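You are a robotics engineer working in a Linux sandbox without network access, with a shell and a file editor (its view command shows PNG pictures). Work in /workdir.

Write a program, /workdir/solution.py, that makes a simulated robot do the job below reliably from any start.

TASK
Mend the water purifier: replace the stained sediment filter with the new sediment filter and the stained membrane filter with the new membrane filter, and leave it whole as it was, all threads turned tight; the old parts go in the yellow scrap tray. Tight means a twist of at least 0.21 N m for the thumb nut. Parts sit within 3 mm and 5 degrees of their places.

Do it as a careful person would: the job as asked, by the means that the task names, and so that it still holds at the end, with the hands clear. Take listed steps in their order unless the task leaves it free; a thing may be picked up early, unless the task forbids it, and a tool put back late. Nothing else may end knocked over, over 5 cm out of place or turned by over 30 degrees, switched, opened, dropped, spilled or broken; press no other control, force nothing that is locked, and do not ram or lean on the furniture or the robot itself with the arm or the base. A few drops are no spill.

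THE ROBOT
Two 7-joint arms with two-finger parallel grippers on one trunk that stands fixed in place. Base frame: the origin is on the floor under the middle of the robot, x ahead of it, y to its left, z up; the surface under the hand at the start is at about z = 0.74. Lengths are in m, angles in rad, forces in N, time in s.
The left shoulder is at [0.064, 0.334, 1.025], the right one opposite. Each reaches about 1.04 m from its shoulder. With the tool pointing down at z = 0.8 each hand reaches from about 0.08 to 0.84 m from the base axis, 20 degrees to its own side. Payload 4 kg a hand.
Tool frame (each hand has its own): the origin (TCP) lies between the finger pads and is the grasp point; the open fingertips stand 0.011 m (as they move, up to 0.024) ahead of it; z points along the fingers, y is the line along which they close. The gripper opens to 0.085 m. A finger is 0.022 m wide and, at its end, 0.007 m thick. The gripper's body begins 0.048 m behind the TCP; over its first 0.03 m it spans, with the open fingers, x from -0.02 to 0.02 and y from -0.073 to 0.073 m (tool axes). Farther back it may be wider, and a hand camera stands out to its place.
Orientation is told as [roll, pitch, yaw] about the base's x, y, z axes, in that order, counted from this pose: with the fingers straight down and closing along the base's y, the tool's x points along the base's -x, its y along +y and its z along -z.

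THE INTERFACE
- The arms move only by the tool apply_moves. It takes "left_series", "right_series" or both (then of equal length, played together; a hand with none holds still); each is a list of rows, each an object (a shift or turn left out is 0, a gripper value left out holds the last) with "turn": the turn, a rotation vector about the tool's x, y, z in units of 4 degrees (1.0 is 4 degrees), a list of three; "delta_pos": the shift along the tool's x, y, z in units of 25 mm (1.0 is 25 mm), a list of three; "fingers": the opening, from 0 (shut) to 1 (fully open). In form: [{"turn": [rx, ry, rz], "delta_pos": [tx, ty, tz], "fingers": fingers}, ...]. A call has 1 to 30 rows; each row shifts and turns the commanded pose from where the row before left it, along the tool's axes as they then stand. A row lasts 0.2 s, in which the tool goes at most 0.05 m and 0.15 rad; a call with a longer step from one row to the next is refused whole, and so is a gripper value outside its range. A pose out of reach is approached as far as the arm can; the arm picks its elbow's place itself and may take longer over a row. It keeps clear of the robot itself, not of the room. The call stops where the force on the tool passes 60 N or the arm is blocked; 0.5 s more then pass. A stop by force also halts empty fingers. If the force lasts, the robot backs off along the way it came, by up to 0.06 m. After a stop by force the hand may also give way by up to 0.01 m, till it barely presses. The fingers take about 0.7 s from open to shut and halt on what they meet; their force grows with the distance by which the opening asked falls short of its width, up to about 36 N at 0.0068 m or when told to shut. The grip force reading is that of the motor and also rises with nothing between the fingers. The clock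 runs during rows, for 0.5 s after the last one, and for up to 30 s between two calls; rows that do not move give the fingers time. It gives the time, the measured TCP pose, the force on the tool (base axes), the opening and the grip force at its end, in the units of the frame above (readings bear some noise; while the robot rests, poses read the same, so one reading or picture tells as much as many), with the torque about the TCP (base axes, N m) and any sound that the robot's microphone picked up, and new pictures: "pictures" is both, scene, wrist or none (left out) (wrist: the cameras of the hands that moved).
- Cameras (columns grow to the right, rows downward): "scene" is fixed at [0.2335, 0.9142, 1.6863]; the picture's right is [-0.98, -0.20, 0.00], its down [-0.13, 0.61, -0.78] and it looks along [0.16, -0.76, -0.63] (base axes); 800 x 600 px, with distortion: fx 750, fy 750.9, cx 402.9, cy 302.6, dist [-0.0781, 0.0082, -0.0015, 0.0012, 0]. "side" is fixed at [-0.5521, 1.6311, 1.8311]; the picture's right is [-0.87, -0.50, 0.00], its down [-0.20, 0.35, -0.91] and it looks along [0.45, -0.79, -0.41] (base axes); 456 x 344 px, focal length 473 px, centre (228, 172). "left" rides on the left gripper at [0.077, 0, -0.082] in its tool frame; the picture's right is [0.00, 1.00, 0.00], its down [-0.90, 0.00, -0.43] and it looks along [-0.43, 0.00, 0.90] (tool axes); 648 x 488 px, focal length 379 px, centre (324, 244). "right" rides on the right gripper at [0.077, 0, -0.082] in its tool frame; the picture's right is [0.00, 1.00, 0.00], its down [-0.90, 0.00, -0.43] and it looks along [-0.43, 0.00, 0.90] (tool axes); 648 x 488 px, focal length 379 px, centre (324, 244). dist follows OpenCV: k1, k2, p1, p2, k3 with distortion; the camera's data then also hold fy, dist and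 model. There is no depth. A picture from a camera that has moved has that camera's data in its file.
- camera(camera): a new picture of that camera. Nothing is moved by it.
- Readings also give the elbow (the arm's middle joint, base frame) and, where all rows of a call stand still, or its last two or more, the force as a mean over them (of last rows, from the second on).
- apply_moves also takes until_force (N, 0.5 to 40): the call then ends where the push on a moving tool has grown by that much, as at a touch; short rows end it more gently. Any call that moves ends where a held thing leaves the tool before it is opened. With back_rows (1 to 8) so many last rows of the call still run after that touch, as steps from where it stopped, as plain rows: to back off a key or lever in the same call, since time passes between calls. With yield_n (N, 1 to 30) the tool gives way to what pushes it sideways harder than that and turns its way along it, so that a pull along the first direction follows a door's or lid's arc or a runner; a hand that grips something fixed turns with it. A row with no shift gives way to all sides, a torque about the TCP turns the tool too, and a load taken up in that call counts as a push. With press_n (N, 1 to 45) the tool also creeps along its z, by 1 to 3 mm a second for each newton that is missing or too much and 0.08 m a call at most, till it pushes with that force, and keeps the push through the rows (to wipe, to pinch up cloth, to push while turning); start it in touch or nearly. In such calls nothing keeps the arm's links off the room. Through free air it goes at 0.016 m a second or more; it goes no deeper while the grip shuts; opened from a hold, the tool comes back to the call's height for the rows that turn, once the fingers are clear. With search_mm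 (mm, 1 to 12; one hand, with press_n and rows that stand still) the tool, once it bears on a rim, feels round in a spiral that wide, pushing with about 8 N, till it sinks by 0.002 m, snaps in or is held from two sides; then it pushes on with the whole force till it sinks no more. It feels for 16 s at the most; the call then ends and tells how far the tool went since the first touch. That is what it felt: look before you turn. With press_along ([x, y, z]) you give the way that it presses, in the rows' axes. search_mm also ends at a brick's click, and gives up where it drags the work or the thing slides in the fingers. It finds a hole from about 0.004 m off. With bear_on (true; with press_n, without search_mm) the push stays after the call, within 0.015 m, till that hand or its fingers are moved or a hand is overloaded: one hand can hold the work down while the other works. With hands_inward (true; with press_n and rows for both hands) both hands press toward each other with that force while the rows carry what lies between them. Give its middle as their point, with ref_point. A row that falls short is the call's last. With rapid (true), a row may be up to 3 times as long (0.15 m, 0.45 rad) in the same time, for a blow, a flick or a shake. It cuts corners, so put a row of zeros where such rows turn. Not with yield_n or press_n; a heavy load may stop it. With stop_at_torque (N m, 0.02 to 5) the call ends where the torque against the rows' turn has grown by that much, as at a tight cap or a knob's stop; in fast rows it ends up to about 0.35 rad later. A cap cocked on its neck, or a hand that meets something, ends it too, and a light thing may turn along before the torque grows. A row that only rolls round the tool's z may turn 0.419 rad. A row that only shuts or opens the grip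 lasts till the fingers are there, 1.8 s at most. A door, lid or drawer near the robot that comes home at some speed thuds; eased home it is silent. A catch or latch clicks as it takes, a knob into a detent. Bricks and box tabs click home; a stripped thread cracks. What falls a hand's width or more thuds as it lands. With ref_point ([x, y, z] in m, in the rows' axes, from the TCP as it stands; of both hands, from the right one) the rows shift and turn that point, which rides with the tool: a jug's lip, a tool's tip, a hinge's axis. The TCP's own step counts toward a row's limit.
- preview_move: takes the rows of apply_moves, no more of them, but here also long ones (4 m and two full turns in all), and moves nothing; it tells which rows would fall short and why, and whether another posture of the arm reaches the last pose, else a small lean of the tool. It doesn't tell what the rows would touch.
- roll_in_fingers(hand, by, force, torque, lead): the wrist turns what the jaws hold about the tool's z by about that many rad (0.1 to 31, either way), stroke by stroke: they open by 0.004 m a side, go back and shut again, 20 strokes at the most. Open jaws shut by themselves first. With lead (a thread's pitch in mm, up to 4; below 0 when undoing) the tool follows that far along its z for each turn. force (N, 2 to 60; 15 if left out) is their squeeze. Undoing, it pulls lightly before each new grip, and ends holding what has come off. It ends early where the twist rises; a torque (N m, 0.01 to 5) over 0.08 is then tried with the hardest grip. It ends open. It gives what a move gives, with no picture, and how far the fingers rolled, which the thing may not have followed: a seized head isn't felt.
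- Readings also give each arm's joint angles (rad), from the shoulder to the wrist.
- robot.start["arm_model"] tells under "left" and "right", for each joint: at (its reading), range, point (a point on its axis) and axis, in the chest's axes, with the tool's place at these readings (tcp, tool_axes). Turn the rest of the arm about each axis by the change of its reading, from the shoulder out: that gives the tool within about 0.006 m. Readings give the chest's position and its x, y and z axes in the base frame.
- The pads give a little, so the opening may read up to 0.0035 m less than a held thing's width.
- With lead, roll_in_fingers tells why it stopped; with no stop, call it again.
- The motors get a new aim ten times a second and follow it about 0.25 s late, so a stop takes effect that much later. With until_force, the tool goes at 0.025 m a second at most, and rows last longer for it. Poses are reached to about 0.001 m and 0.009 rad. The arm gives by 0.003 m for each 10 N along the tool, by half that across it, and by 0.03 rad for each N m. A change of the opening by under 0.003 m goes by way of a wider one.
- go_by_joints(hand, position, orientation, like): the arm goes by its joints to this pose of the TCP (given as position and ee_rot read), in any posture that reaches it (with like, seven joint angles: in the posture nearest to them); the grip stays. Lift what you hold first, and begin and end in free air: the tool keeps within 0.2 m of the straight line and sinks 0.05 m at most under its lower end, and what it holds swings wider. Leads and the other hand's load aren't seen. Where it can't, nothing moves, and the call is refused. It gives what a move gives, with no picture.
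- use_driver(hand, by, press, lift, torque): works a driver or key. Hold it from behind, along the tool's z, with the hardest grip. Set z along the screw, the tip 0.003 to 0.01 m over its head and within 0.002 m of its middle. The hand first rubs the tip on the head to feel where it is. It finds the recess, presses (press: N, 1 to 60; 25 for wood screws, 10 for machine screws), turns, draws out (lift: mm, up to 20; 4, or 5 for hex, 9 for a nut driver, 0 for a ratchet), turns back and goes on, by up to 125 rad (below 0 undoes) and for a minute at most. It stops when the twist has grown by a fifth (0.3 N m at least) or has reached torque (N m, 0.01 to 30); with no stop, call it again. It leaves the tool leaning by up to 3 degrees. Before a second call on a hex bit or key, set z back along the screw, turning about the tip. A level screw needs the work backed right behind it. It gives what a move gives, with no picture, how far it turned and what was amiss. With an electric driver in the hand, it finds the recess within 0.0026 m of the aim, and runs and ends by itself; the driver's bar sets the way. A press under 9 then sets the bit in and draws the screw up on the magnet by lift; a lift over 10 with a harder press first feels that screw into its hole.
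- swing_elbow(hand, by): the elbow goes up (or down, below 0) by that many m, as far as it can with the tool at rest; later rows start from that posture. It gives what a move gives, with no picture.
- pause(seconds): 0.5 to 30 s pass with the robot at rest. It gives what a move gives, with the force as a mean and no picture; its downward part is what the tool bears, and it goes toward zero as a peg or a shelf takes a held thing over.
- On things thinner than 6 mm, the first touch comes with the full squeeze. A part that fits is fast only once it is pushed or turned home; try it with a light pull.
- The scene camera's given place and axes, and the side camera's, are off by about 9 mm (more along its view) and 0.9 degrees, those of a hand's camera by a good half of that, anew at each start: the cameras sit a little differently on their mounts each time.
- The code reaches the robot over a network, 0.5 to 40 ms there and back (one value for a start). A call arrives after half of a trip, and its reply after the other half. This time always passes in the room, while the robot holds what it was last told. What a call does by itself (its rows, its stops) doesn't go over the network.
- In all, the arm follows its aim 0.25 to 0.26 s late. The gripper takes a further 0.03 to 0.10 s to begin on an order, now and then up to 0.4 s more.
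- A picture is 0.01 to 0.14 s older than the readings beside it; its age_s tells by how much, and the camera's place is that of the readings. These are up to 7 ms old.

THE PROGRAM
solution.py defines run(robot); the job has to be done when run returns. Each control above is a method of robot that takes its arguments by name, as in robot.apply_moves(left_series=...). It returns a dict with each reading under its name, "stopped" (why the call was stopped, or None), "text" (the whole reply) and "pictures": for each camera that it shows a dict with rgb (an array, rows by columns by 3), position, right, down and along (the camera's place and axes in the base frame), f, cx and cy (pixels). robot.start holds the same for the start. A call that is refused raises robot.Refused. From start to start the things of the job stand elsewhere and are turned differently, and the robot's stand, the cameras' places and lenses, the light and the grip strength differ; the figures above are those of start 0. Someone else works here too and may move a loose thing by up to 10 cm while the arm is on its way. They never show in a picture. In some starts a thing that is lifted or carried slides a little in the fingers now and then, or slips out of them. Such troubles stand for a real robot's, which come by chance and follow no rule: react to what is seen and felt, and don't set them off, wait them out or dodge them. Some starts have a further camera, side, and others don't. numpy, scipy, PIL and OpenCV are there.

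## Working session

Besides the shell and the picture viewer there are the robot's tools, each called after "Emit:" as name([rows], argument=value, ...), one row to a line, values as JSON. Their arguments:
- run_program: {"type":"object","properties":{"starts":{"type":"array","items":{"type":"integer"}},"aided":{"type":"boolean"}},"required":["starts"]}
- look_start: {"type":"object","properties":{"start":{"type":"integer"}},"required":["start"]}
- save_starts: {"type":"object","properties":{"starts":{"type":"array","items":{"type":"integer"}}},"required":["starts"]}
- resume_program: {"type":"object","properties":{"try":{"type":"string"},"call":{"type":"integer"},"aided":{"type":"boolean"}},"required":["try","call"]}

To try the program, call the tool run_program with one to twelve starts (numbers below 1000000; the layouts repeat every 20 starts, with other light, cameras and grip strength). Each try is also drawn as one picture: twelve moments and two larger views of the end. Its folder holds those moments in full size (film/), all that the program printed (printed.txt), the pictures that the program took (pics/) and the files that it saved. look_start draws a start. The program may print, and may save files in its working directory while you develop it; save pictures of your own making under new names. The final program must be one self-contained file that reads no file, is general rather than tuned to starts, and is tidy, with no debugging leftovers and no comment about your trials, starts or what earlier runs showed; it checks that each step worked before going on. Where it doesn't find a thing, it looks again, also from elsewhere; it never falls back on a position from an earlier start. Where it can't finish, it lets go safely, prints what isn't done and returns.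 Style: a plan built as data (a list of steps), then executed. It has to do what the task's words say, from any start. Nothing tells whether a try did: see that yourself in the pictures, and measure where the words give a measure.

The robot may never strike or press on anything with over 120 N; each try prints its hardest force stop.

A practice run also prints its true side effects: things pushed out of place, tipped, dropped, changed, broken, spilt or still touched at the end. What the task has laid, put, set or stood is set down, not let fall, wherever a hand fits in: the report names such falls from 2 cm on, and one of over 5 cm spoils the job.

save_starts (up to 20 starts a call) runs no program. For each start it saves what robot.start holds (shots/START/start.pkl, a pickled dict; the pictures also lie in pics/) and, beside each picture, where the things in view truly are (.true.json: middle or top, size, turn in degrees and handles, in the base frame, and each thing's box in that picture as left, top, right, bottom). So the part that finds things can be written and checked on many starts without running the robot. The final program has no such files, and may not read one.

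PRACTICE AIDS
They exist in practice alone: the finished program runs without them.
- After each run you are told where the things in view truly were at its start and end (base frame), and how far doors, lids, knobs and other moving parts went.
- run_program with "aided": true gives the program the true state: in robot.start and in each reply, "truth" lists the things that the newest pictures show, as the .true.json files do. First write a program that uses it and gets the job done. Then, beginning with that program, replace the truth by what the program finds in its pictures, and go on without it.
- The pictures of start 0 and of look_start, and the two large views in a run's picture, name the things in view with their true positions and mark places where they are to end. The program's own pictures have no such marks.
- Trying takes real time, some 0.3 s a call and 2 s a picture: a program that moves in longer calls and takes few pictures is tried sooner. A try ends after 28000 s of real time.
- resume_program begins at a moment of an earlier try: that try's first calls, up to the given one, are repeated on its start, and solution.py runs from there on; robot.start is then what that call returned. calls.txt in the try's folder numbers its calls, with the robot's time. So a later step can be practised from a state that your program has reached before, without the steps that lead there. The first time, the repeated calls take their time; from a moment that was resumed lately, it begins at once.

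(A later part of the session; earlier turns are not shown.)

View /workdir/pics/m3.png

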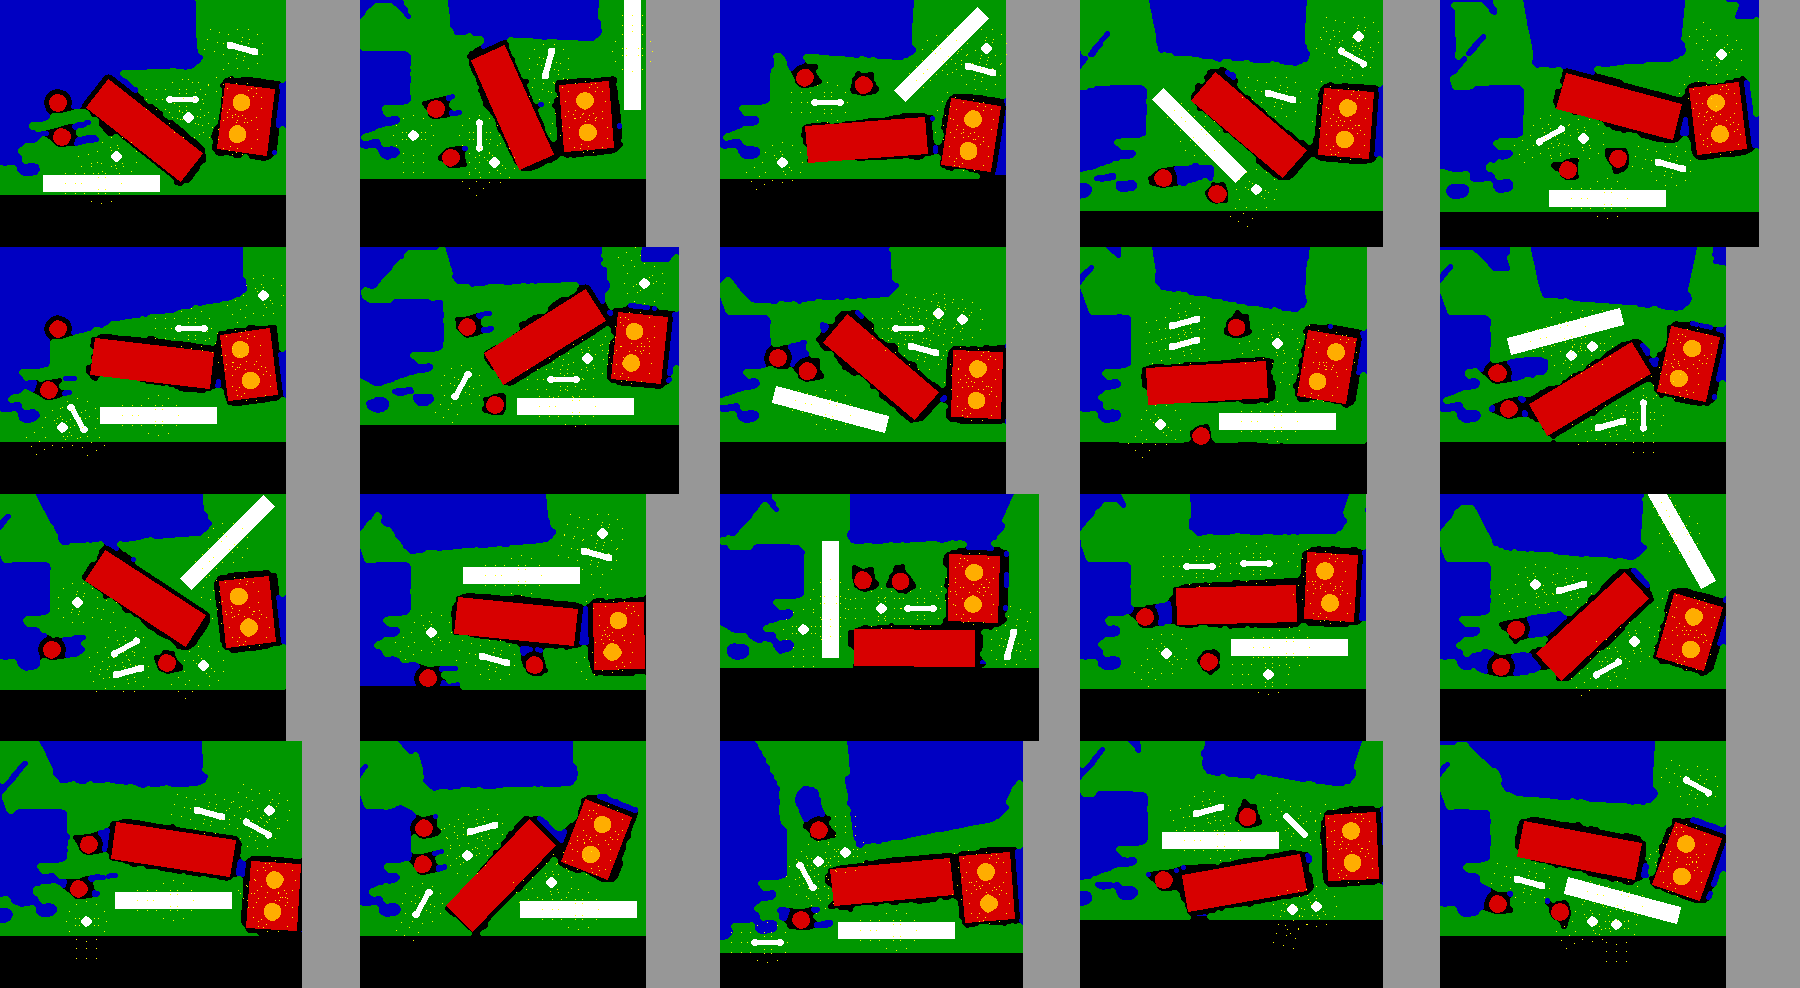

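Emit:
run_program(starts=[3,0,6], aided=true)

```text
start 3: the program ran to its end; ended at 1027 s after 695 calls; force stops 0; side effects: wp plate is still touched; picture: runs/014_start3/film.png
truly, at the start (base frame, m): purifier base middle [0.463, -0.13, 0.829], turned -131.0 degrees; sediment filter middle [0.257, -0.034, 0.816], turned 173.0 degrees; carbon filter middle [0.488, -0.101, 0.846], turned -131.0 degrees; membrane filter middle [0.304, 0.128, 0.816], turned -134.0 degrees; polishing filter middle [0.389, -0.216, 0.846], turned -131.0 degrees; clamp plate middle [0.463, -0.13, 0.912], turned -131.0 degrees; link pipe middle [0.513, -0.072, 0.923], turned -131.0 degrees; link pipe middle [0.414, -0.187, 0.923], turned -131.0 degrees; thumb nut middle [0.568, -0.008, 0.914], turned -131.0 degrees; thumb nut middle [0.359, -0.251, 0.914], turned -131.0 degrees; stained sediment filter middle [0.538, -0.043, 0.846], turned -131.0 degrees; stained membrane filter middle [0.439, -0.158, 0.846], turned -131.0 degrees; scrap top [0.467, -0.42, 0.744], turned -95.0 degrees; black can cover middle [0.5, 0.255, 0.762], turned -90.0 degrees; blue lock grip middle [0.375, 0.24, 0.752], turned -90.0 degrees; yellow scrap tray middle [0.467, -0.42, 0.762], turned -95.0 degrees
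truly, at the end (base frame, m): purifier base middle [0.464, -0.13, 0.829], turned -131.0 degrees; sediment filter middle [0.538, -0.043, 0.846], turned 27.0 degrees; carbon filter middle [0.488, -0.101, 0.846], turned -131.0 degrees; membrane filter middle [0.439, -0.158, 0.846], turned 140.0 degrees; polishing filter middle [0.389, -0.216, 0.846], turned -131.0 degrees; clamp plate middle [0.465, -0.13, 0.915], turned 49.0 degrees; link pipe middle [0.552, -0.223, 0.755], turned -105.0 degrees; link pipe middle [0.666, -0.44, 0.755], turned -120.0 degrees; thumb nut middle [0.738, -0.45, 0.749], turned -58.0 degrees; thumb nut middle [0.279, -0.151, 0.749], turned -85.0 degrees; stained sediment filter middle [0.515, -0.428, 0.82], turned -124.0 degrees; stained membrane filter middle [0.42, -0.416, 0.82], turned -135.0 degrees; purifier leaflet middle [0.765, -0.083, 0.873], turned -94.0 degrees; yellow scrap tray middle [0.467, -0.42, 0.762], turned -95.0 degrees; orange gas can middle [0.36, 0.375, 0.805], turned -90.0 degrees; pot support middle [0.283, 0.485, 0.764], turned 0.0 degrees
674 put_in: the clamp plate is not where it was
780 put_in: the clamp plate does not go into its place
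841 put_in: the clamp plate does not go into its place
904 put_in: the clamp plate does not go into its place
966 put_in: the clamp plate does not go into its place
1027 put_in: the clamp plate does not go into its place
1027 Not done: put_in clamp plate; screw_on second nut; screw_on first nut; tighten first nut 0.1; tighten second nut 0.3; tighten first nut 0.3; tighten second nut 0.3; put_in second pipe; put_in first pipe; withdraw

start 0: the program ran to its end; ended at 937 s after 510 calls; force stops 0; side effects: none; picture: runs/014_start0/film.png
truly, at the start (base frame, m): purifier base middle [0.449, -0.055, 0.829], turned -128.0 degrees; sediment filter middle [0.43, 0.191, 0.816], turned -139.0 degrees; carbon filter middle [0.473, -0.025, 0.846], turned -128.0 degrees; membrane filter middle [0.532, 0.203, 0.816], turned -15.0 degrees; polishing filter middle [0.379, -0.144, 0.846], turned -128.0 degrees; clamp plate middle [0.449, -0.055, 0.912], turned -128.0 degrees; link pipe middle [0.496, 0.005, 0.923], turned -128.0 degrees; link pipe middle [0.402, -0.115, 0.923], turned -128.0 degrees; thumb nut middle [0.548, 0.071, 0.914], turned -128.0 degrees; thumb nut middle [0.35, -0.181, 0.914], turned -128.0 degrees; stained sediment filter middle [0.52, 0.035, 0.846], turned -128.0 degrees; stained membrane filter middle [0.426, -0.085, 0.846], turned -128.0 degrees; scrap top [0.482, -0.359, 0.744], turned -97.0 degrees; yellow scrap tray middle [0.482, -0.359, 0.762], turned -97.0 degrees
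truly, at the end (base frame, m): purifier base middle [0.449, -0.055, 0.829], turned -128.0 degrees; sediment filter middle [0.52, 0.034, 0.846], turned -178.0 degrees; carbon filter middle [0.472, -0.025, 0.846], turned -128.0 degrees; membrane filter middle [0.591, 0.121, 0.766], turned 55.0 degrees; polishing filter middle [0.378, -0.144, 0.846], turned -128.0 degrees; clamp plate middle [0.289, 0.083, 0.757], turned -90.0 degrees; link pipe middle [0.532, -0.178, 0.755], turned -90.0 degrees; link pipe middle [0.675, -0.367, 0.755], turned -105.0 degrees; thumb nut middle [0.379, 0.047, 0.749], turned -171.0 degrees; thumb nut middle [0.739, -0.377, 0.749], turned 75.0 degrees; stained sediment filter middle [0.435, -0.334, 0.82], turned -108.0 degrees; stained membrane filter middle [0.532, -0.345, 0.82], turned -135.0 degrees; scrap top [0.482, -0.359, 0.744], turned -97.0 degrees; orange gas can middle [0.41, 0.425, 0.805], turned -90.0 degrees; green battery middle [0.355, 0.36, 0.765], turned -90.0 degrees; pot support middle [0.333, 0.535, 0.764], turned 0.0 degrees
409 unscrew: the second nut is stuck
431 unscrew: the second nut is stuck
705 put_in: the new membrane filter slipped out of the fingers
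763 put_in: the new membrane filter is not where it was
822 put_in: the new membrane filter is not where it was
865 put_in: the new membrane filter is not where it was
927 put_in: the new membrane filter is not where it was
937 put_in: the new membrane filter is out of reach
937 Not done: put_in new membrane filter; put_in clamp plate; screw_on second nut; screw_on first nut; tighten first nut 0.1; tighten second nut 0.3; tighten first nut 0.3; tighten second nut 0.3; put_in second pipe; put_in first pipe; withdraw

start 6: the program ran to its end; ended at 1318 s after 789 calls; force stops 0; side effects: none; picture: runs/014_start6/film.png
truly, at the start (base frame, m): purifier base middle [0.57, -0.176, 0.829], turned -58.0 degrees; sediment filter middle [0.365, -0.027, 0.816], turned -127.0 degrees; carbon filter middle [0.549, -0.144, 0.846], turned -58.0 degrees; membrane filter middle [0.599, 0.056, 0.816], turned -176.0 degrees; polishing filter middle [0.63, -0.272, 0.846], turned -58.0 degrees; clamp plate middle [0.57, -0.176, 0.912], turned -58.0 degrees; link pipe middle [0.529, -0.112, 0.923], turned -58.0 degrees; link pipe middle [0.61, -0.24, 0.923], turned -58.0 degrees; thumb nut middle [0.484, -0.041, 0.914], turned -58.0 degrees; thumb nut middle [0.655, -0.311, 0.914], turned -58.0 degrees; stained sediment filter middle [0.509, -0.08, 0.846], turned -58.0 degrees; stained membrane filter middle [0.59, -0.208, 0.846], turned -58.0 degrees; scrap top [0.535, -0.459, 0.744], turned -96.0 degrees; black can cover middle [0.6, 0.205, 0.762], turned -90.0 degrees; blue lock grip middle [0.475, 0.19, 0.752], turned -90.0 degrees; yellow spark button middle [0.38, 0.195, 0.753], turned -90.0 degrees
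truly, at the end (base frame, m): purifier base middle [0.57, -0.176, 0.829], turned -58.0 degrees; sediment filter middle [0.509, -0.08, 0.846], turned -126.0 degrees; carbon filter middle [0.55, -0.144, 0.846], turned -58.0 degrees; membrane filter middle [0.59, -0.209, 0.846], turned 172.0 degrees; polishing filter middle [0.631, -0.272, 0.846], turned -58.0 degrees; clamp plate middle [0.569, -0.177, 0.912], turned 122.0 degrees; link pipe middle [0.529, -0.112, 0.923], turned -58.0 degrees; link pipe middle [0.61, -0.241, 0.923], turned -58.0 degrees; thumb nut middle [0.484, -0.041, 0.914], turned 77.0 degrees; thumb nut middle [0.655, -0.311, 0.914], turned 50.0 degrees; stained sediment filter middle [0.491, -0.438, 0.82], turned -120.0 degrees; stained membrane filter middle [0.583, -0.468, 0.82], turned -45.0 degrees; orange gas can middle [0.46, 0.325, 0.805], turned -90.0 degrees; pot support middle [0.383, 0.435, 0.764], turned 0.0 degrees; pot support middle [0.383, 0.485, 0.764], turned 0.0 degrees; pot support middle [0.383, 0.535, 0.764], turned 0.0 degrees
713 put_in: the clamp plate is not where it was
772 put_in: the clamp plate does not sit in its place
1172 tighten: the second nut does not get tight
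1318 The purifier is mended.
```

```bash
cd /workdir; ls runs/014_start0 | tr '\n' ' '; grep -n "STEP\|PRINT" runs/014_start0/log.txt | cut -c1-120; awk '/STEP 11/{f=1} f' runs/014_start0/log.txt | head -64 | cut -c1-215
```

```text
calls.txt film film.png log.txt pics printed.txt solution.py state00.pkl state01.pkl state02.pkl state03.pkl state04.pkl state05.pkl state06.pkl state07.pkl state08.pkl state09.pkl state10.pkl state11.pkl views.pkl 1:   0    0.0 STEP 0 survey cpu 1
35:  28   51.0 STEP 1 lay_aside first pipe cpu 23
55:  48  101.5 STEP 2 lay_aside second pipe cpu 26
85:  70  135.0 STEP 3 unscrew first nut cpu 29
153: 137  262.2 STEP 4 lay_aside first nut cpu 30
164: 148  284.4 STEP 5 unscrew second nut cpu 31
238: 219  408.9 PRINT unscrew: the second nut is stuck
257: 235  430.8 PRINT unscrew: the second nut is stuck
281: 256  461.0 STEP 6 lay_aside second nut cpu 35
297: 271  488.7 STEP 7 lay_aside clamp plate cpu 36
326: 295  522.8 STEP 8 scrap stained sediment filter cpu 39
363: 318  560.3 STEP 9 put_in new sediment filter cpu 41
409: 356  631.4 STEP 10 scrap stained membrane filter cpu 44
437: 378  676.5 STEP 11 put_in new membrane filter cpu 46
452: 392  704.8 PRINT put_in: the new membrane filter slipped out of the fingers
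513: 424  763.4 PRINT put_in: the new membrane filter is not where it was
568: 455  821.5 PRINT put_in: the new membrane filter is not where it was
613: 476  865.2 PRINT put_in: the new membrane filter is not where it was
678: 507  926.8 PRINT put_in: the new membrane filter is not where it was
685: 510  937.1 PRINT put_in: the new membrane filter is out of reach
686: 510  937.1 PRINT Not done: put_in new membrane filter; put_in clamp plate; screw_on second nut; screw_on first nut;
 378  676.5 STEP 11 put_in new membrane filter cpu 46
 379  682.0    r joints [ 339.5 -280.7 1199.6] rot [0.0, 0.0, -0.597] F [-0.7, 0.5, 0.6] M [0.02, -0.03, 0.0] w 0.0801 elb [  4 -21 143]
 380  685.7    l joints [ 431.4  312.4 1127.1] rot [0.002, 0.0, 1.101] F [0.7, -0.3, -0.1] M [0.0, -0.02, -0.02] w 0.0799 elb [ 13  40 144]
 381  688.3    l joints [ 532.6  205.3 1075. ] rot [0.002, -0.002, 1.569] F [-0.1, 0.3, -0.2] M [0.02, -0.04, 0.0] w 0.0799 elb [ 25  34 140]
 382  689.0    l grip [ 532.5  205.3 1075. ] rot [0.002, -0.002, 1.569] F [-0.2, -0.2, -0.2] M [0.02, 0.01, -0.02] w 0.0799 elb [ 25  34 140]
 384  690.0 LOOK left 
 384  690.0   fit new membrane filter sup 0.79 moved [-1.4 -1.9  0. ] at [531.5 203.4 740. ] 4.6 err [-0.5  0.4 -0.5] 0.0 tilt 0
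 385  693.7    l rows15 [531.5 203.7 905.1] rot [0.002, -0.002, 1.567] F [-0.1, 0.5, -0.1] M [0.0, 0.0, -0.02] w 0.0799 elb [ 30  34 137]
 387  694.7 LOOK left 
 387  694.7   fit new membrane filter sup 0.61 moved [ 0.3 -0.6  0. ] at [531.8 202.7 740. ] -6.4 err [-0.2 -0.3 -0.5] 0.0 tilt 0
 388  695.6    l rows1 [531.5 203.9 905.3] rot [0.002, -0.002, 1.569] F [0.3, -0.1, -0.3] M [0.01, -0.01, -0.03] w 0.0799 elb [ 30  34 137]
 389  698.3    l rows11 until_force=5 [531.3 202.9 856.3] rot [0.002, -0.002, 1.569] F [-0.8, 0.6, -0.8] M [-0.01, -0.04, 0.05] w 0.0799 elb [ 32  34 136]
 390  699.9    l grip [531.4 202.9 856.3] rot [0.002, -0.002, 1.569] F [0.1, 0.1, 1.0] M [0.0, 0.01, 0.01] w 0.0515 elb [ 32  34 136]
 391  701.9    l rows7 until_force=12 [531.1 202.9 885.8] rot [0.002, -0.002, 1.569] F [0.1, 0.5, -2.2] M [0.02, -0.02, 0.02] w 0.0515 elb [ 30  34 137]
 392  704.8    l rows8 [ 531.3  201.9 1076.6] rot [-0.002, 0.0, 1.567] F [-0.7, -0.1, 0.1] M [0.0, 0.01, 0.0] w 0.0 elb [ 25  34 140] heard: thud stopped in row 8 (left hand): the held thing left the tool; the comma
 392  704.8 PRINT put_in: the new membrane filter slipped out of the fingers
 393  705.9    l grip [ 531.4  201.9 1076.6] rot [-0.002, 0.0, 1.567] F [0.5, 0.4, -0.6] M [-0.01, 0.01, 0.03] w 0.0447 elb [ 25  34 140]
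 394  708.5    l joints [ 430.5  310.7 1128.4] rot [0.003, 0.002, 1.099] F [-1.3, -0.8, 0.9] M [0.04, -0.03, 0.0] w 0.0447 elb [ 13  40 144]
 395  712.2    l joints [ 329.3  420.5 1180. ] rot [-0.004, -0.004, 0.605] F [0.1, -0.3, 0.6] M [-0.01, -0.01, 0.02] w 0.0447 elb [  2  43 143]
 396  713.1    r joints [ 340.4 -260.2 1219.8] rot [-0.001, 0.0, -0.599] F [0.3, 0.7, 0.4] M [0.02, 0.01, -0.02] w 0.0801 elb [  5 -21 143]
 398  714.2 LOOK right 
 398  714.2   fit new membrane filter sup 0.19 moved [11.8 -2.7 -0. ] at [405.8 -93.7 740. ] 0.2 err [-185.2 -214.7   49.5] 0.0 tilt 90
 398  714.2   fit new membrane filter sup 0.34 moved [ 2.5 -3.7  0. ] at [705.5  16.3 740. ] -0.1 err [ 114.5 -104.7   49.5] 0.0 tilt 90
 398  714.2   fit new membrane filter sup 0.34 moved [23.5  8.3  0. ] at [705.5  16.3 740. ] -0.0 err [ 114.5 -104.7   49.5] 0.0 tilt 90
 398  714.2   fit new membrane filter sup 0.00 moved [-1.3  7.8 -0. ] at [ 383.7 -614.2  740. ] -0.0 err [-207.3 -735.2   49.5] 0.0 tilt 90
 399  717.8    r joints [ 460.6 -269.4 1169.7] rot [-0.003, -0.005, -0.59] F [0.2, -0.9, 0.6] M [0.04, -0.04, 0.01] w 0.0801 elb [ 15 -23 142]
 400  719.5    r joints [ 580.4 -280.2 1119.5] rot [-0.003, 0.0, -0.601] F [0.2, -0.7, -1.2] M [-0.02, -0.02, 0.02] w 0.0801 elb [ 28 -21 136]
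 402  720.5 LOOK right 
 402  720.5   fit new membrane filter sup 0.00 moved [0. 0. 0.] at [ 607. -574.  740.] -0.0 err [  16.  -695.    49.5] 0.0 tilt 90
 402  720.5   fit new membrane filter sup 0.24 moved [-6.2 -1.4  0. ] at [ 843.8 -212.4  740. ] 0.1 err [ 252.8 -333.4   49.5] 0.0 tilt 90
 402  720.5   fit new membrane filter sup 0.00 moved [-11.3  15.   -0. ] at [ 688.7 -547.   740. ] -0.0 err [  97.7 -668.    49.5] 0.0 tilt 90
 402  720.5   fit new membrane filter sup 0.00 moved [-11.   -6.5   0. ] at [ 704.  -595.5  740. ] 0.0 err [ 113.  -716.5   49.5] 0.0 tilt 90
 403  723.4    r joints [ 560.   -49.1 1119.5] rot [0.0, 0.0, 0.002] F [0.5, -0.7, 1.1] M [-0.01, -0.01, -0.02] w 0.0801 elb [ 28 -18 134]
 405  724.4 LOOK right 
 405  724.4   fit new membrane filter sup 0.15 moved [ 3.8 12.3 -0. ] at [589.8  89.3 740. ] 0.7 err [ -1.2 -31.7  49.5] 0.0 tilt 90
 405  724.4   fit new membrane filter sup 0.18 moved [ 9.8 -1.  -0. ] at [577.8  88.  740. ] 0.3 err [-13.2 -33.   49.5] 0.0 tilt 90
 405  724.4   fit new membrane filter sup 0.12 moved [-3.6 -4.8 -0. ] at [546.4  96.2 740. ] -0.0 err [-44.6 -24.8  49.5] 0.0 tilt 90
 406  727.4    r joints [ 319.6  -29.7 1219.9] rot [-0.005, -0.004, 0.002] F [-0.4, -0.7, 0.0] M [0.01, -0.01, 0.0] w 0.0801 elb [  9 -22 143]
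 408  728.4 LOOK right 
 408  728.4   fit new membrane filter sup 0.24 moved [ -3.1 -10.5  -0. ] at [552.9  78.5 740. ] 0.2 err [-38.1 -42.5  49.5] 0.0 tilt 90
 408  728.4   fit new membrane filter sup 0.31 moved [-11.7 -12.3  -0. ] at [523.3  85.7 740. ] 0.4 err [-67.7 -35.3  49.5] 0.0 tilt 90
 408  728.4   fit new membrane filter sup 0.13 moved [15.  -2.5 -0. ] at [406.  -60.5 740. ] 0.1 err [-185.  -181.5   49.5] 0.0 tilt 90
 408  728.4   fit new membrane filter sup 0.29 moved [ -1.7 -21.1  -0. ] at [560.3 106.9 740. ] 0.1 err [-30.7 -14.1  49.5] 0.0 tilt 90
 409  730.5    r joints [ 320.1  120.6 1149.8] rot [-0.003, -0.002, 0.0] F [0.6, 0.1, -0.2] M [0.02, 0.01, 0.0] w 0.0801 elb [ 14 -12 138]
 411  731.5 LOOK right 
 411  731.5   fit new membrane filter sup 0.12 moved [11.6  5.   0. ] at [549.6 121.  740. ] -0.0 err [-41.4   0.   49.5] 0.0 tilt 90
 411  731.5   fit new membrane filter sup 0.03 moved [  9.1 -12.6  -0. ] at [382.1 -37.6 740. ] 0.1 err [-208.9 -158.6   49.5] 0.0 tilt 90
 411  731.5   fit new membrane filter sup 0.14 moved [-3.9 -4.  -0. ] at [516.1 121.  740. ] 0.4 err [-74.9  -0.   49.5] 0.0 tilt 90
 411  731.5   fit new membrane filter sup 0.22 moved [ 25.4 -12.5   0. ] at [416.4 -76.5 740. ] 0.1 err [-174.6 -197.5   49.5] 0.0 tilt 90
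 412  734.4    r joints [ 480.5   99.9 1099.5] rot [0.0, -0.002, -0.801] F [0.6, -0.2, -0.5] M [0.0, 0.0, 0.0] w 0.0801 elb [ 25 -10 132]
 414  735.4 LOOK right 
 414  735.4   fit new membrane filter sup 0.13 moved [-3.8 -4.  -0. ] at [570.2 118.  740. ] 0.7 err [-20.8  -3.   49.5] 0.0 tilt 90
 414  735.4   fit new membrane filter sup 0.23 moved [-9.1  3.2  0. ] at [543.9 143.2 740. ] -0.1 err [-47.1  22.2  49.5] 0.0 tilt 90
 414  735.4   fit new membrane filter sup 0.22 moved [-1.7  4.  -0. ] at [551.3 123.  740. ] 1.0 err [-39.7   2.   49.5] 0.0 tilt 90
 415  742.3    r joints [ 480.    99.9 1099.9] rot [-0.002, -0.002, -2.797] F [0.6, -1.0, 0.3] M [0.0, 0.01, -0.02] w 0.0801 elb [ 25 -10 132]
 417  743.4 LOOK right 
 417  743.4   fit new membrane filter sup 0.31 moved [ 0.9 -3.5  0. ] at [565.9 124.5 740. ] -0.8 err [-25.1   3.5  49.5] 0.0 tilt 90
 417  743.4   fit new membrane filter sup 0.12 moved [ 3.  -4.7  0. ] at [586.  135.3 740. ] -0.1 err [-5.  14.3 49.5] 0.0 tilt 90
 417  743.4   fit new membrane filter sup 0.52 moved [ 7.5  1.1 -0. ] at [590.5 120.1 740. ] 0.3 err [-0.5 -0.9 49.5] 0.0 tilt 90
 417  743.4   fit new membrane filter sup 0.12 moved [-2.8 -3.  -0. ] at [589.2  98.  740. ] 0.4 err [ -1.8 -23.   49.5] 0.0 tilt 90
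 418  749.0    r joints [ 410.   -89.9 1149.7] rot [-0.002, 0.0, -1.635] F [-0.2, 0.0, -0.4] M [0.03, 0.0, -0.02] w 0.0801 elb [ 12 -21 142]
 419  754.5    r joints [ 339.7 -279.4 1200.1] rot [0.0, -0.003, -0.602] F [-0.1, -0.1, 0.4] M [0.0, -0.04, -0.04] w 0.0801 elb [  4 -21 143]
 420  758.9    l joints [ 460.3  270.1 1127.9] rot [0.0, 0.0, 1.131] F [0.2, 0.6, -0.2] M [0.03, -0.05, -0.01] w 0.0447 elb [ 17  38 143]
 421  761.3    l joints [ 590.4  119.8 1074.7] rot [0.0, -0.002, 1.571] F [0.2, 0.2, -0.6] M [-0.02, 0.04, 0.03] w 0.0447 elb [ 32  27 135]
```

```bash
cd /workdir; awk '/STEP 12/{f=1} f' runs/014_start3/log.txt | head -62 | cut -c1-200
```

```text
 360  663.2 STEP 12 put_in clamp plate cpu 49
 361  666.5    r joints [433.6  20.5 998.1] rot [0.004, 0.0, -2.358] F [0.3, -0.1, 0.7] M [0.01, -0.03, -0.02] w 0.08 elb [ 17 -14 138]
 362  668.0    r grip [433.5  20.4 998.2] rot [0.004, 0.001, -2.358] F [0.1, -0.8, 0.0] M [-0.02, -0.01, -0.01] w 0.0362 elb [ 17 -14 138]
 364  669.1 LOOK right 
 364  669.1   fit clamp plate sup 0.54 moved [-0.6 -0.5  0. ] at [432.6  19.7 740. ] -135.1 err [ 0.6 -0.3  0. ] -0.1 tilt 0
 364  669.1   fit second nut sup 0.00 moved [0. 0. 0.] at [ 279.2 -150.6  740. ] -126.2 err [ 0.2  0.4 -0.3] 0.0 tilt 0
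 364  669.1   fit second nut sup 0.00 moved [0. 0. 0.] at [ 286. -151.  740.] -0.0 err [ 7.   0.  -0.2] 0.0 tilt 0
 364  669.1   fit second nut sup 0.00 moved [0. 0. 0.] at [ 298. -133.  740.] -0.0 err [19.  18.  -0.2] 0.0 tilt 0
 364  669.1   fit second nut sup 0.00 moved [0. 0. 0.] at [313. -82. 740.] -0.0 err [34.  69.  -0.2] 0.0 tilt 0
 364  669.1   fit second nut sup 0.00 moved [0. 0. 0.] at [334. -97. 740.] -0.0 err [55.  54.  -0.2] 0.0 tilt 0
 364  669.1   fit first pipe sup 0.67 moved [ 0.5 -0.5 -0. ] at [ 552.4 -223.4  740. ] -105.2 err [ 0.4 -0.4 -0.5] -0.2 tilt 0
 365  673.2    r rows15 [432.9  17.6 827.9] rot [0.004, 0.0, -2.358] F [0.3, 0.5, 0.7] M [0.03, -0.01, -0.01] w 0.0362 elb [ 22  -9 134]
 367  674.2 LOOK right 
 367  674.2   fit clamp plate sup 0.32 moved [-0.9 -0.5  0. ] at [431.8  19.2 740. ] -135.1 err [-0.2 -0.8  0. ] -0.1 tilt 0
 367  674.2   fit clamp plate sup 0.12 moved [1.9 5.4 0. ] at [377.9 -34.6 740. ] 44.9 err [-54.1 -54.6   0. ] -0.1 tilt 0
 367  674.2   fit clamp plate sup 0.03 moved [ 3.8 10.8  0. ] at [361.8 -47.2 740. ] 55.9 err [-70.2 -67.2   0. ] 10.9 tilt 0
 367  674.2   fit clamp plate sup 0.07 moved [0.1 3.6 0. ] at [400.1 -12.4 740. ] 44.9 err [-31.9 -32.4   0. ] -0.1 tilt 0
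 367  674.2   fit clamp plate sup 0.07 moved [-6.4 -1.4  0. ] at [417.6   0.6 740. ] 43.4 err [-14.4 -19.4   0. ] -1.6 tilt 0
 367  674.2 PRINT put_in: the clamp plate is not where it was
 368  676.3    r grip [433.   17.7 828.4] rot [0.004, 0.001, -2.358] F [-1.1, 1.1, 0.2] M [0.02, 0.0, -0.01] w 0.0439 elb [ 22  -9 134]
 369  678.4    r rows7 [431.5  18.7 989.7] rot [0.004, 0.001, -2.358] F [0.8, -0.3, 0.0] M [0.03, -0.02, 0.02] w 0.0439 elb [ 18 -15 138]
 370  682.5    r joints [ 385.8 -120.4 1104.8] rot [-0.002, -0.003, -1.461] F [-0.1, 0.1, -0.7] M [-0.01, -0.03, 0.03] w 0.0439 elb [  9 -22 143]
 371  687.1    r joints [ 339.9 -259.9 1220.2] rot [0.002, 0.0, -0.6] F [-0.1, 0.4, -0.1] M [-0.01, 0.01, -0.02] w 0.0439 elb [  4 -22 143]
 373  688.1 LOOK right 
 373  688.1   fit clamp plate sup 0.41 moved [-3.1  0.6  0. ] at [378.9 -33.4 740. ] 44.9 err [-53.1 -53.4   0. ] -0.1 tilt 0
 373  688.1   fit clamp plate sup 0.55 moved [ 3.1 11.3  0. ] at [433.1  19.3 740. ] 44.4 err [ 1.1 -0.7  0. ] -0.6 tilt 0
 373  688.1   fit clamp plate sup 0.03 moved [-23.2  15.8  -0. ] at [ 418.8 -366.2  740. ] 176.5 err [ -13.2 -386.2   -0. ] -48.5 tilt 0
 373  688.1   fit clamp plate sup 0.08 moved [  4.  -12.5   0. ] at [ 506.  -400.5  740. ] 165.6 err [  74.  -420.5    0. ] -59.4 tilt 0
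 374  693.5    r joints [ 387.1 -120.5 1109.5] rot [0.003, 0.002, -1.455] F [-0.2, -0.1, 0.0] M [0.05, -0.05, 0.01] w 0.0439 elb [  9 -22 143]
 375  697.5    r joints [433.5  19.3 998.6] rot [-0.002, 0.0, -2.363] F [0.6, -0.1, -0.3] M [-0.04, 0.0, 0.03] w 0.0439 elb [ 18 -14 138]
 376  698.5    r grip [433.6  19.2 998.5] rot [-0.002, 0.0, -2.372] F [0.7, -0.7, 0.1] M [0.02, 0.01, -0.02] w 0.0359 elb [ 18 -14 138]
 378  699.5 LOOK right 
 378  699.5   fit clamp plate sup 0.54 moved [-0.5  0.5  0. ] at [432.6  19.8 740. ] 44.9 err [ 0.6 -0.2  0. ] -0.1 tilt 0
 378  699.5   fit second nut sup 0.00 moved [0. 0. 0.] at [ 279.2 -150.6  740. ] -126.2 err [ 0.2  0.4 -0.3] 0.0 tilt 0
 378  699.5   fit second nut sup 0.00 moved [0. 0. 0.] at [ 286. -151.  740.] -0.0 err [ 7.   0.  -0.2] 0.0 tilt 0
 378  699.5   fit second nut sup 0.00 moved [0. 0. 0.] at [ 298. -133.  740.] -0.0 err [19.  18.  -0.2] 0.0 tilt 0
 378  699.5   fit second nut sup 0.00 moved [0. 0. 0.] at [313. -82. 740.] -0.0 err [34.  69.  -0.2] 0.0 tilt 0
 378  699.5   fit second nut sup 0.00 moved [0. 0. 0.] at [334. -97. 740.] -0.0 err [55.  54.  -0.2] 0.0 tilt 0
 378  699.5   fit first pipe sup 0.52 moved [-0.1 -0.1 -0. ] at [ 552.3 -223.5  740. ] -105.2 err [ 0.3 -0.5 -0.5] -0.2 tilt 0
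 379  703.4    r rows15 [432.5  17.1 827.9] rot [-0.002, -0.004, -2.356] F [0.1, -0.8, 0.5] M [0.03, 0.01, 0.0] w 0.0359 elb [ 22  -9 134]
 381  704.4 LOOK right 
 381  704.4   fit clamp plate sup 0.41 moved [-0.6 -0.2  0. ] at [431.9  19.6 740. ] 44.9 err [-0.1 -0.4  0. ] -0.1 tilt 0
 382  705.4    r rows1 [432.6  17.2 828.3] rot [-0.002, -0.002, -2.354] F [-0.1, -0.5, 0.1] M [0.01, 0.01, 0.03] w 0.0359 elb [ 22  -9 134]
 383  708.1    r rows11 until_force=5 [432.2  18.1 778.7] rot [-0.002, -0.004, -2.354] F [-0.2, -0.4, 0.8] M [0.0, -0.02, 0.0] w 0.0359 elb [ 23  -8 131]
 384  709.2    r grip [432.2  18.2 779.1] rot [-0.002, -0.004, -2.354] F [0.0, 0.0, 0.0] M [0.05, -0.12, -0.03] w 0.0122 elb [ 23  -8 131]
 385  711.1    r rows7 until_force=12 [432.6  19.5 810.2] rot [-0.002, -0.004, -2.354] F [0.2, 0.6, -2.2] M [-0.01, 0.02, 0.02] w 0.0122 elb [ 22  -8 133]
 386  713.2    r rows8 [431.7  20.7 998.7] rot [-0.002, -0.004, -2.354] F [0.5, 0.2, -1.4] M [0.0, 0.0, -0.01] w 0.0122 elb [ 17 -14 139]
 387  722.2    r joints [418.9 -89.2 998.2] rot [0.002, -0.002, 0.864] F [0.3, -0.6, -2.2] M [0.03, -0.01, 0.03] w 0.0122 elb [ 14 -19 142]
 389  723.2 LOOK right held clamp plate err [ 0.2  0.1 -0.1] -0.4 tilt 0
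 389  723.2   fit purifier sup 0.39 moved [ 0.3  0.1 -0. ] at [ 464.1 -128.8  740. ] -130.4 err [1.1 1.2 0. ] 0.6 tilt 0
 389  723.2   fit first pipe sup 0.37 moved [ 0.3  0.3 -0. ] at [ 552.6 -223.2  740. ] -105.2 err [ 0.6 -0.2 -0.5] -0.2 tilt 0
 390  724.8    r joints [ 465.2 -128.2  997.6] rot [0.002, -0.002, 0.866] F [0.3, -0.2, -1.1] M [0.0, 0.02, 0.03] w 0.0122 elb [ 18 -19 141]
 391  725.7    r rows2 [ 465.7 -127.8  974. ] rot [0.002, -0.002, 0.864] F [-0.1, -1.1, -1.4] M [0.03, -0.01, 0.01] w 0.0122 elb [ 18 -19 141]
 392  729.1    r rows26 until_force=4 [ 464.2 -127.8  949.3] rot [0.0, -0.002, 0.864] F [0.4, -0.4, -1.8] M [0.02, -0.01, 0.04] w 0.0122 elb [ 19 -18 140] FORCE
 393  729.8    r rows1 [ 464.4 -127.7  952.3] rot [0.002, -0.002, 0.865] F [-0.6, 0.4, -2.3] M [0.02, 0.04, -0.02] w 0.0122 elb [ 19 -18 140]
 394  730.5    r rows1 [ 464.7 -127.8  953. ] rot [0.002, 0.0, 0.865] F [-1.6, -1.5, -1.0] M [0.0, 0.03, 0.01] w 0.0122 elb [ 19 -18 140]
 395  731.8    r rows16 until_force=4 [ 465.5 -128.2  949.7] rot [0.002, -0.002, 0.864] F [-0.6, 0.6, -1.5] M [0.0, 0.01, -0.01] w 0.0122 elb [ 19 -18 140] FORCE
 396  732.5    r rows1 [ 465.6 -128.2  952.9] rot [0.002, 0.002, 0.866] F [-1.7, -1.3, -1.8] M [-0.02, 0.0, 0.04] w 0.0122 elb [ 18 -18 140]
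 397  733.2    r rows1 [ 465.  -127.6  953.4] rot [0.0, 0.002, 0.864] F [-0.8, -1.1, -2.1] M [-0.07, 0.07, -0.03] w 0.0122 elb [ 19 -18 140]
 398  735.4    r rows16 until_force=4 [ 465.4 -128.4  939.9] rot [0.002, 0.0, 0.864] F [-3.0, -2.1, -1.2] M [-0.05, 0.02, -0.01] w 0.0122 elb [ 19 -18 140] FORCE
 399  736.2    r rows1 [ 465.1 -127.5  942. ] rot [0.002, 0.007, 0.864] F [-1.1, -2.1, -2.3] M [-0.16, 0.1, -0.02] w 0.0122 elb [ 19 -18 139]
 400  736.9    r rows1 [ 464.4 -127.6  943.5] rot [0.0, 0.002, 0.864] F [-0.6, -1.9, -1.2] M [-0.08, 0.07, 0.02] w 0.0122 elb [ 19 -18 139]
```

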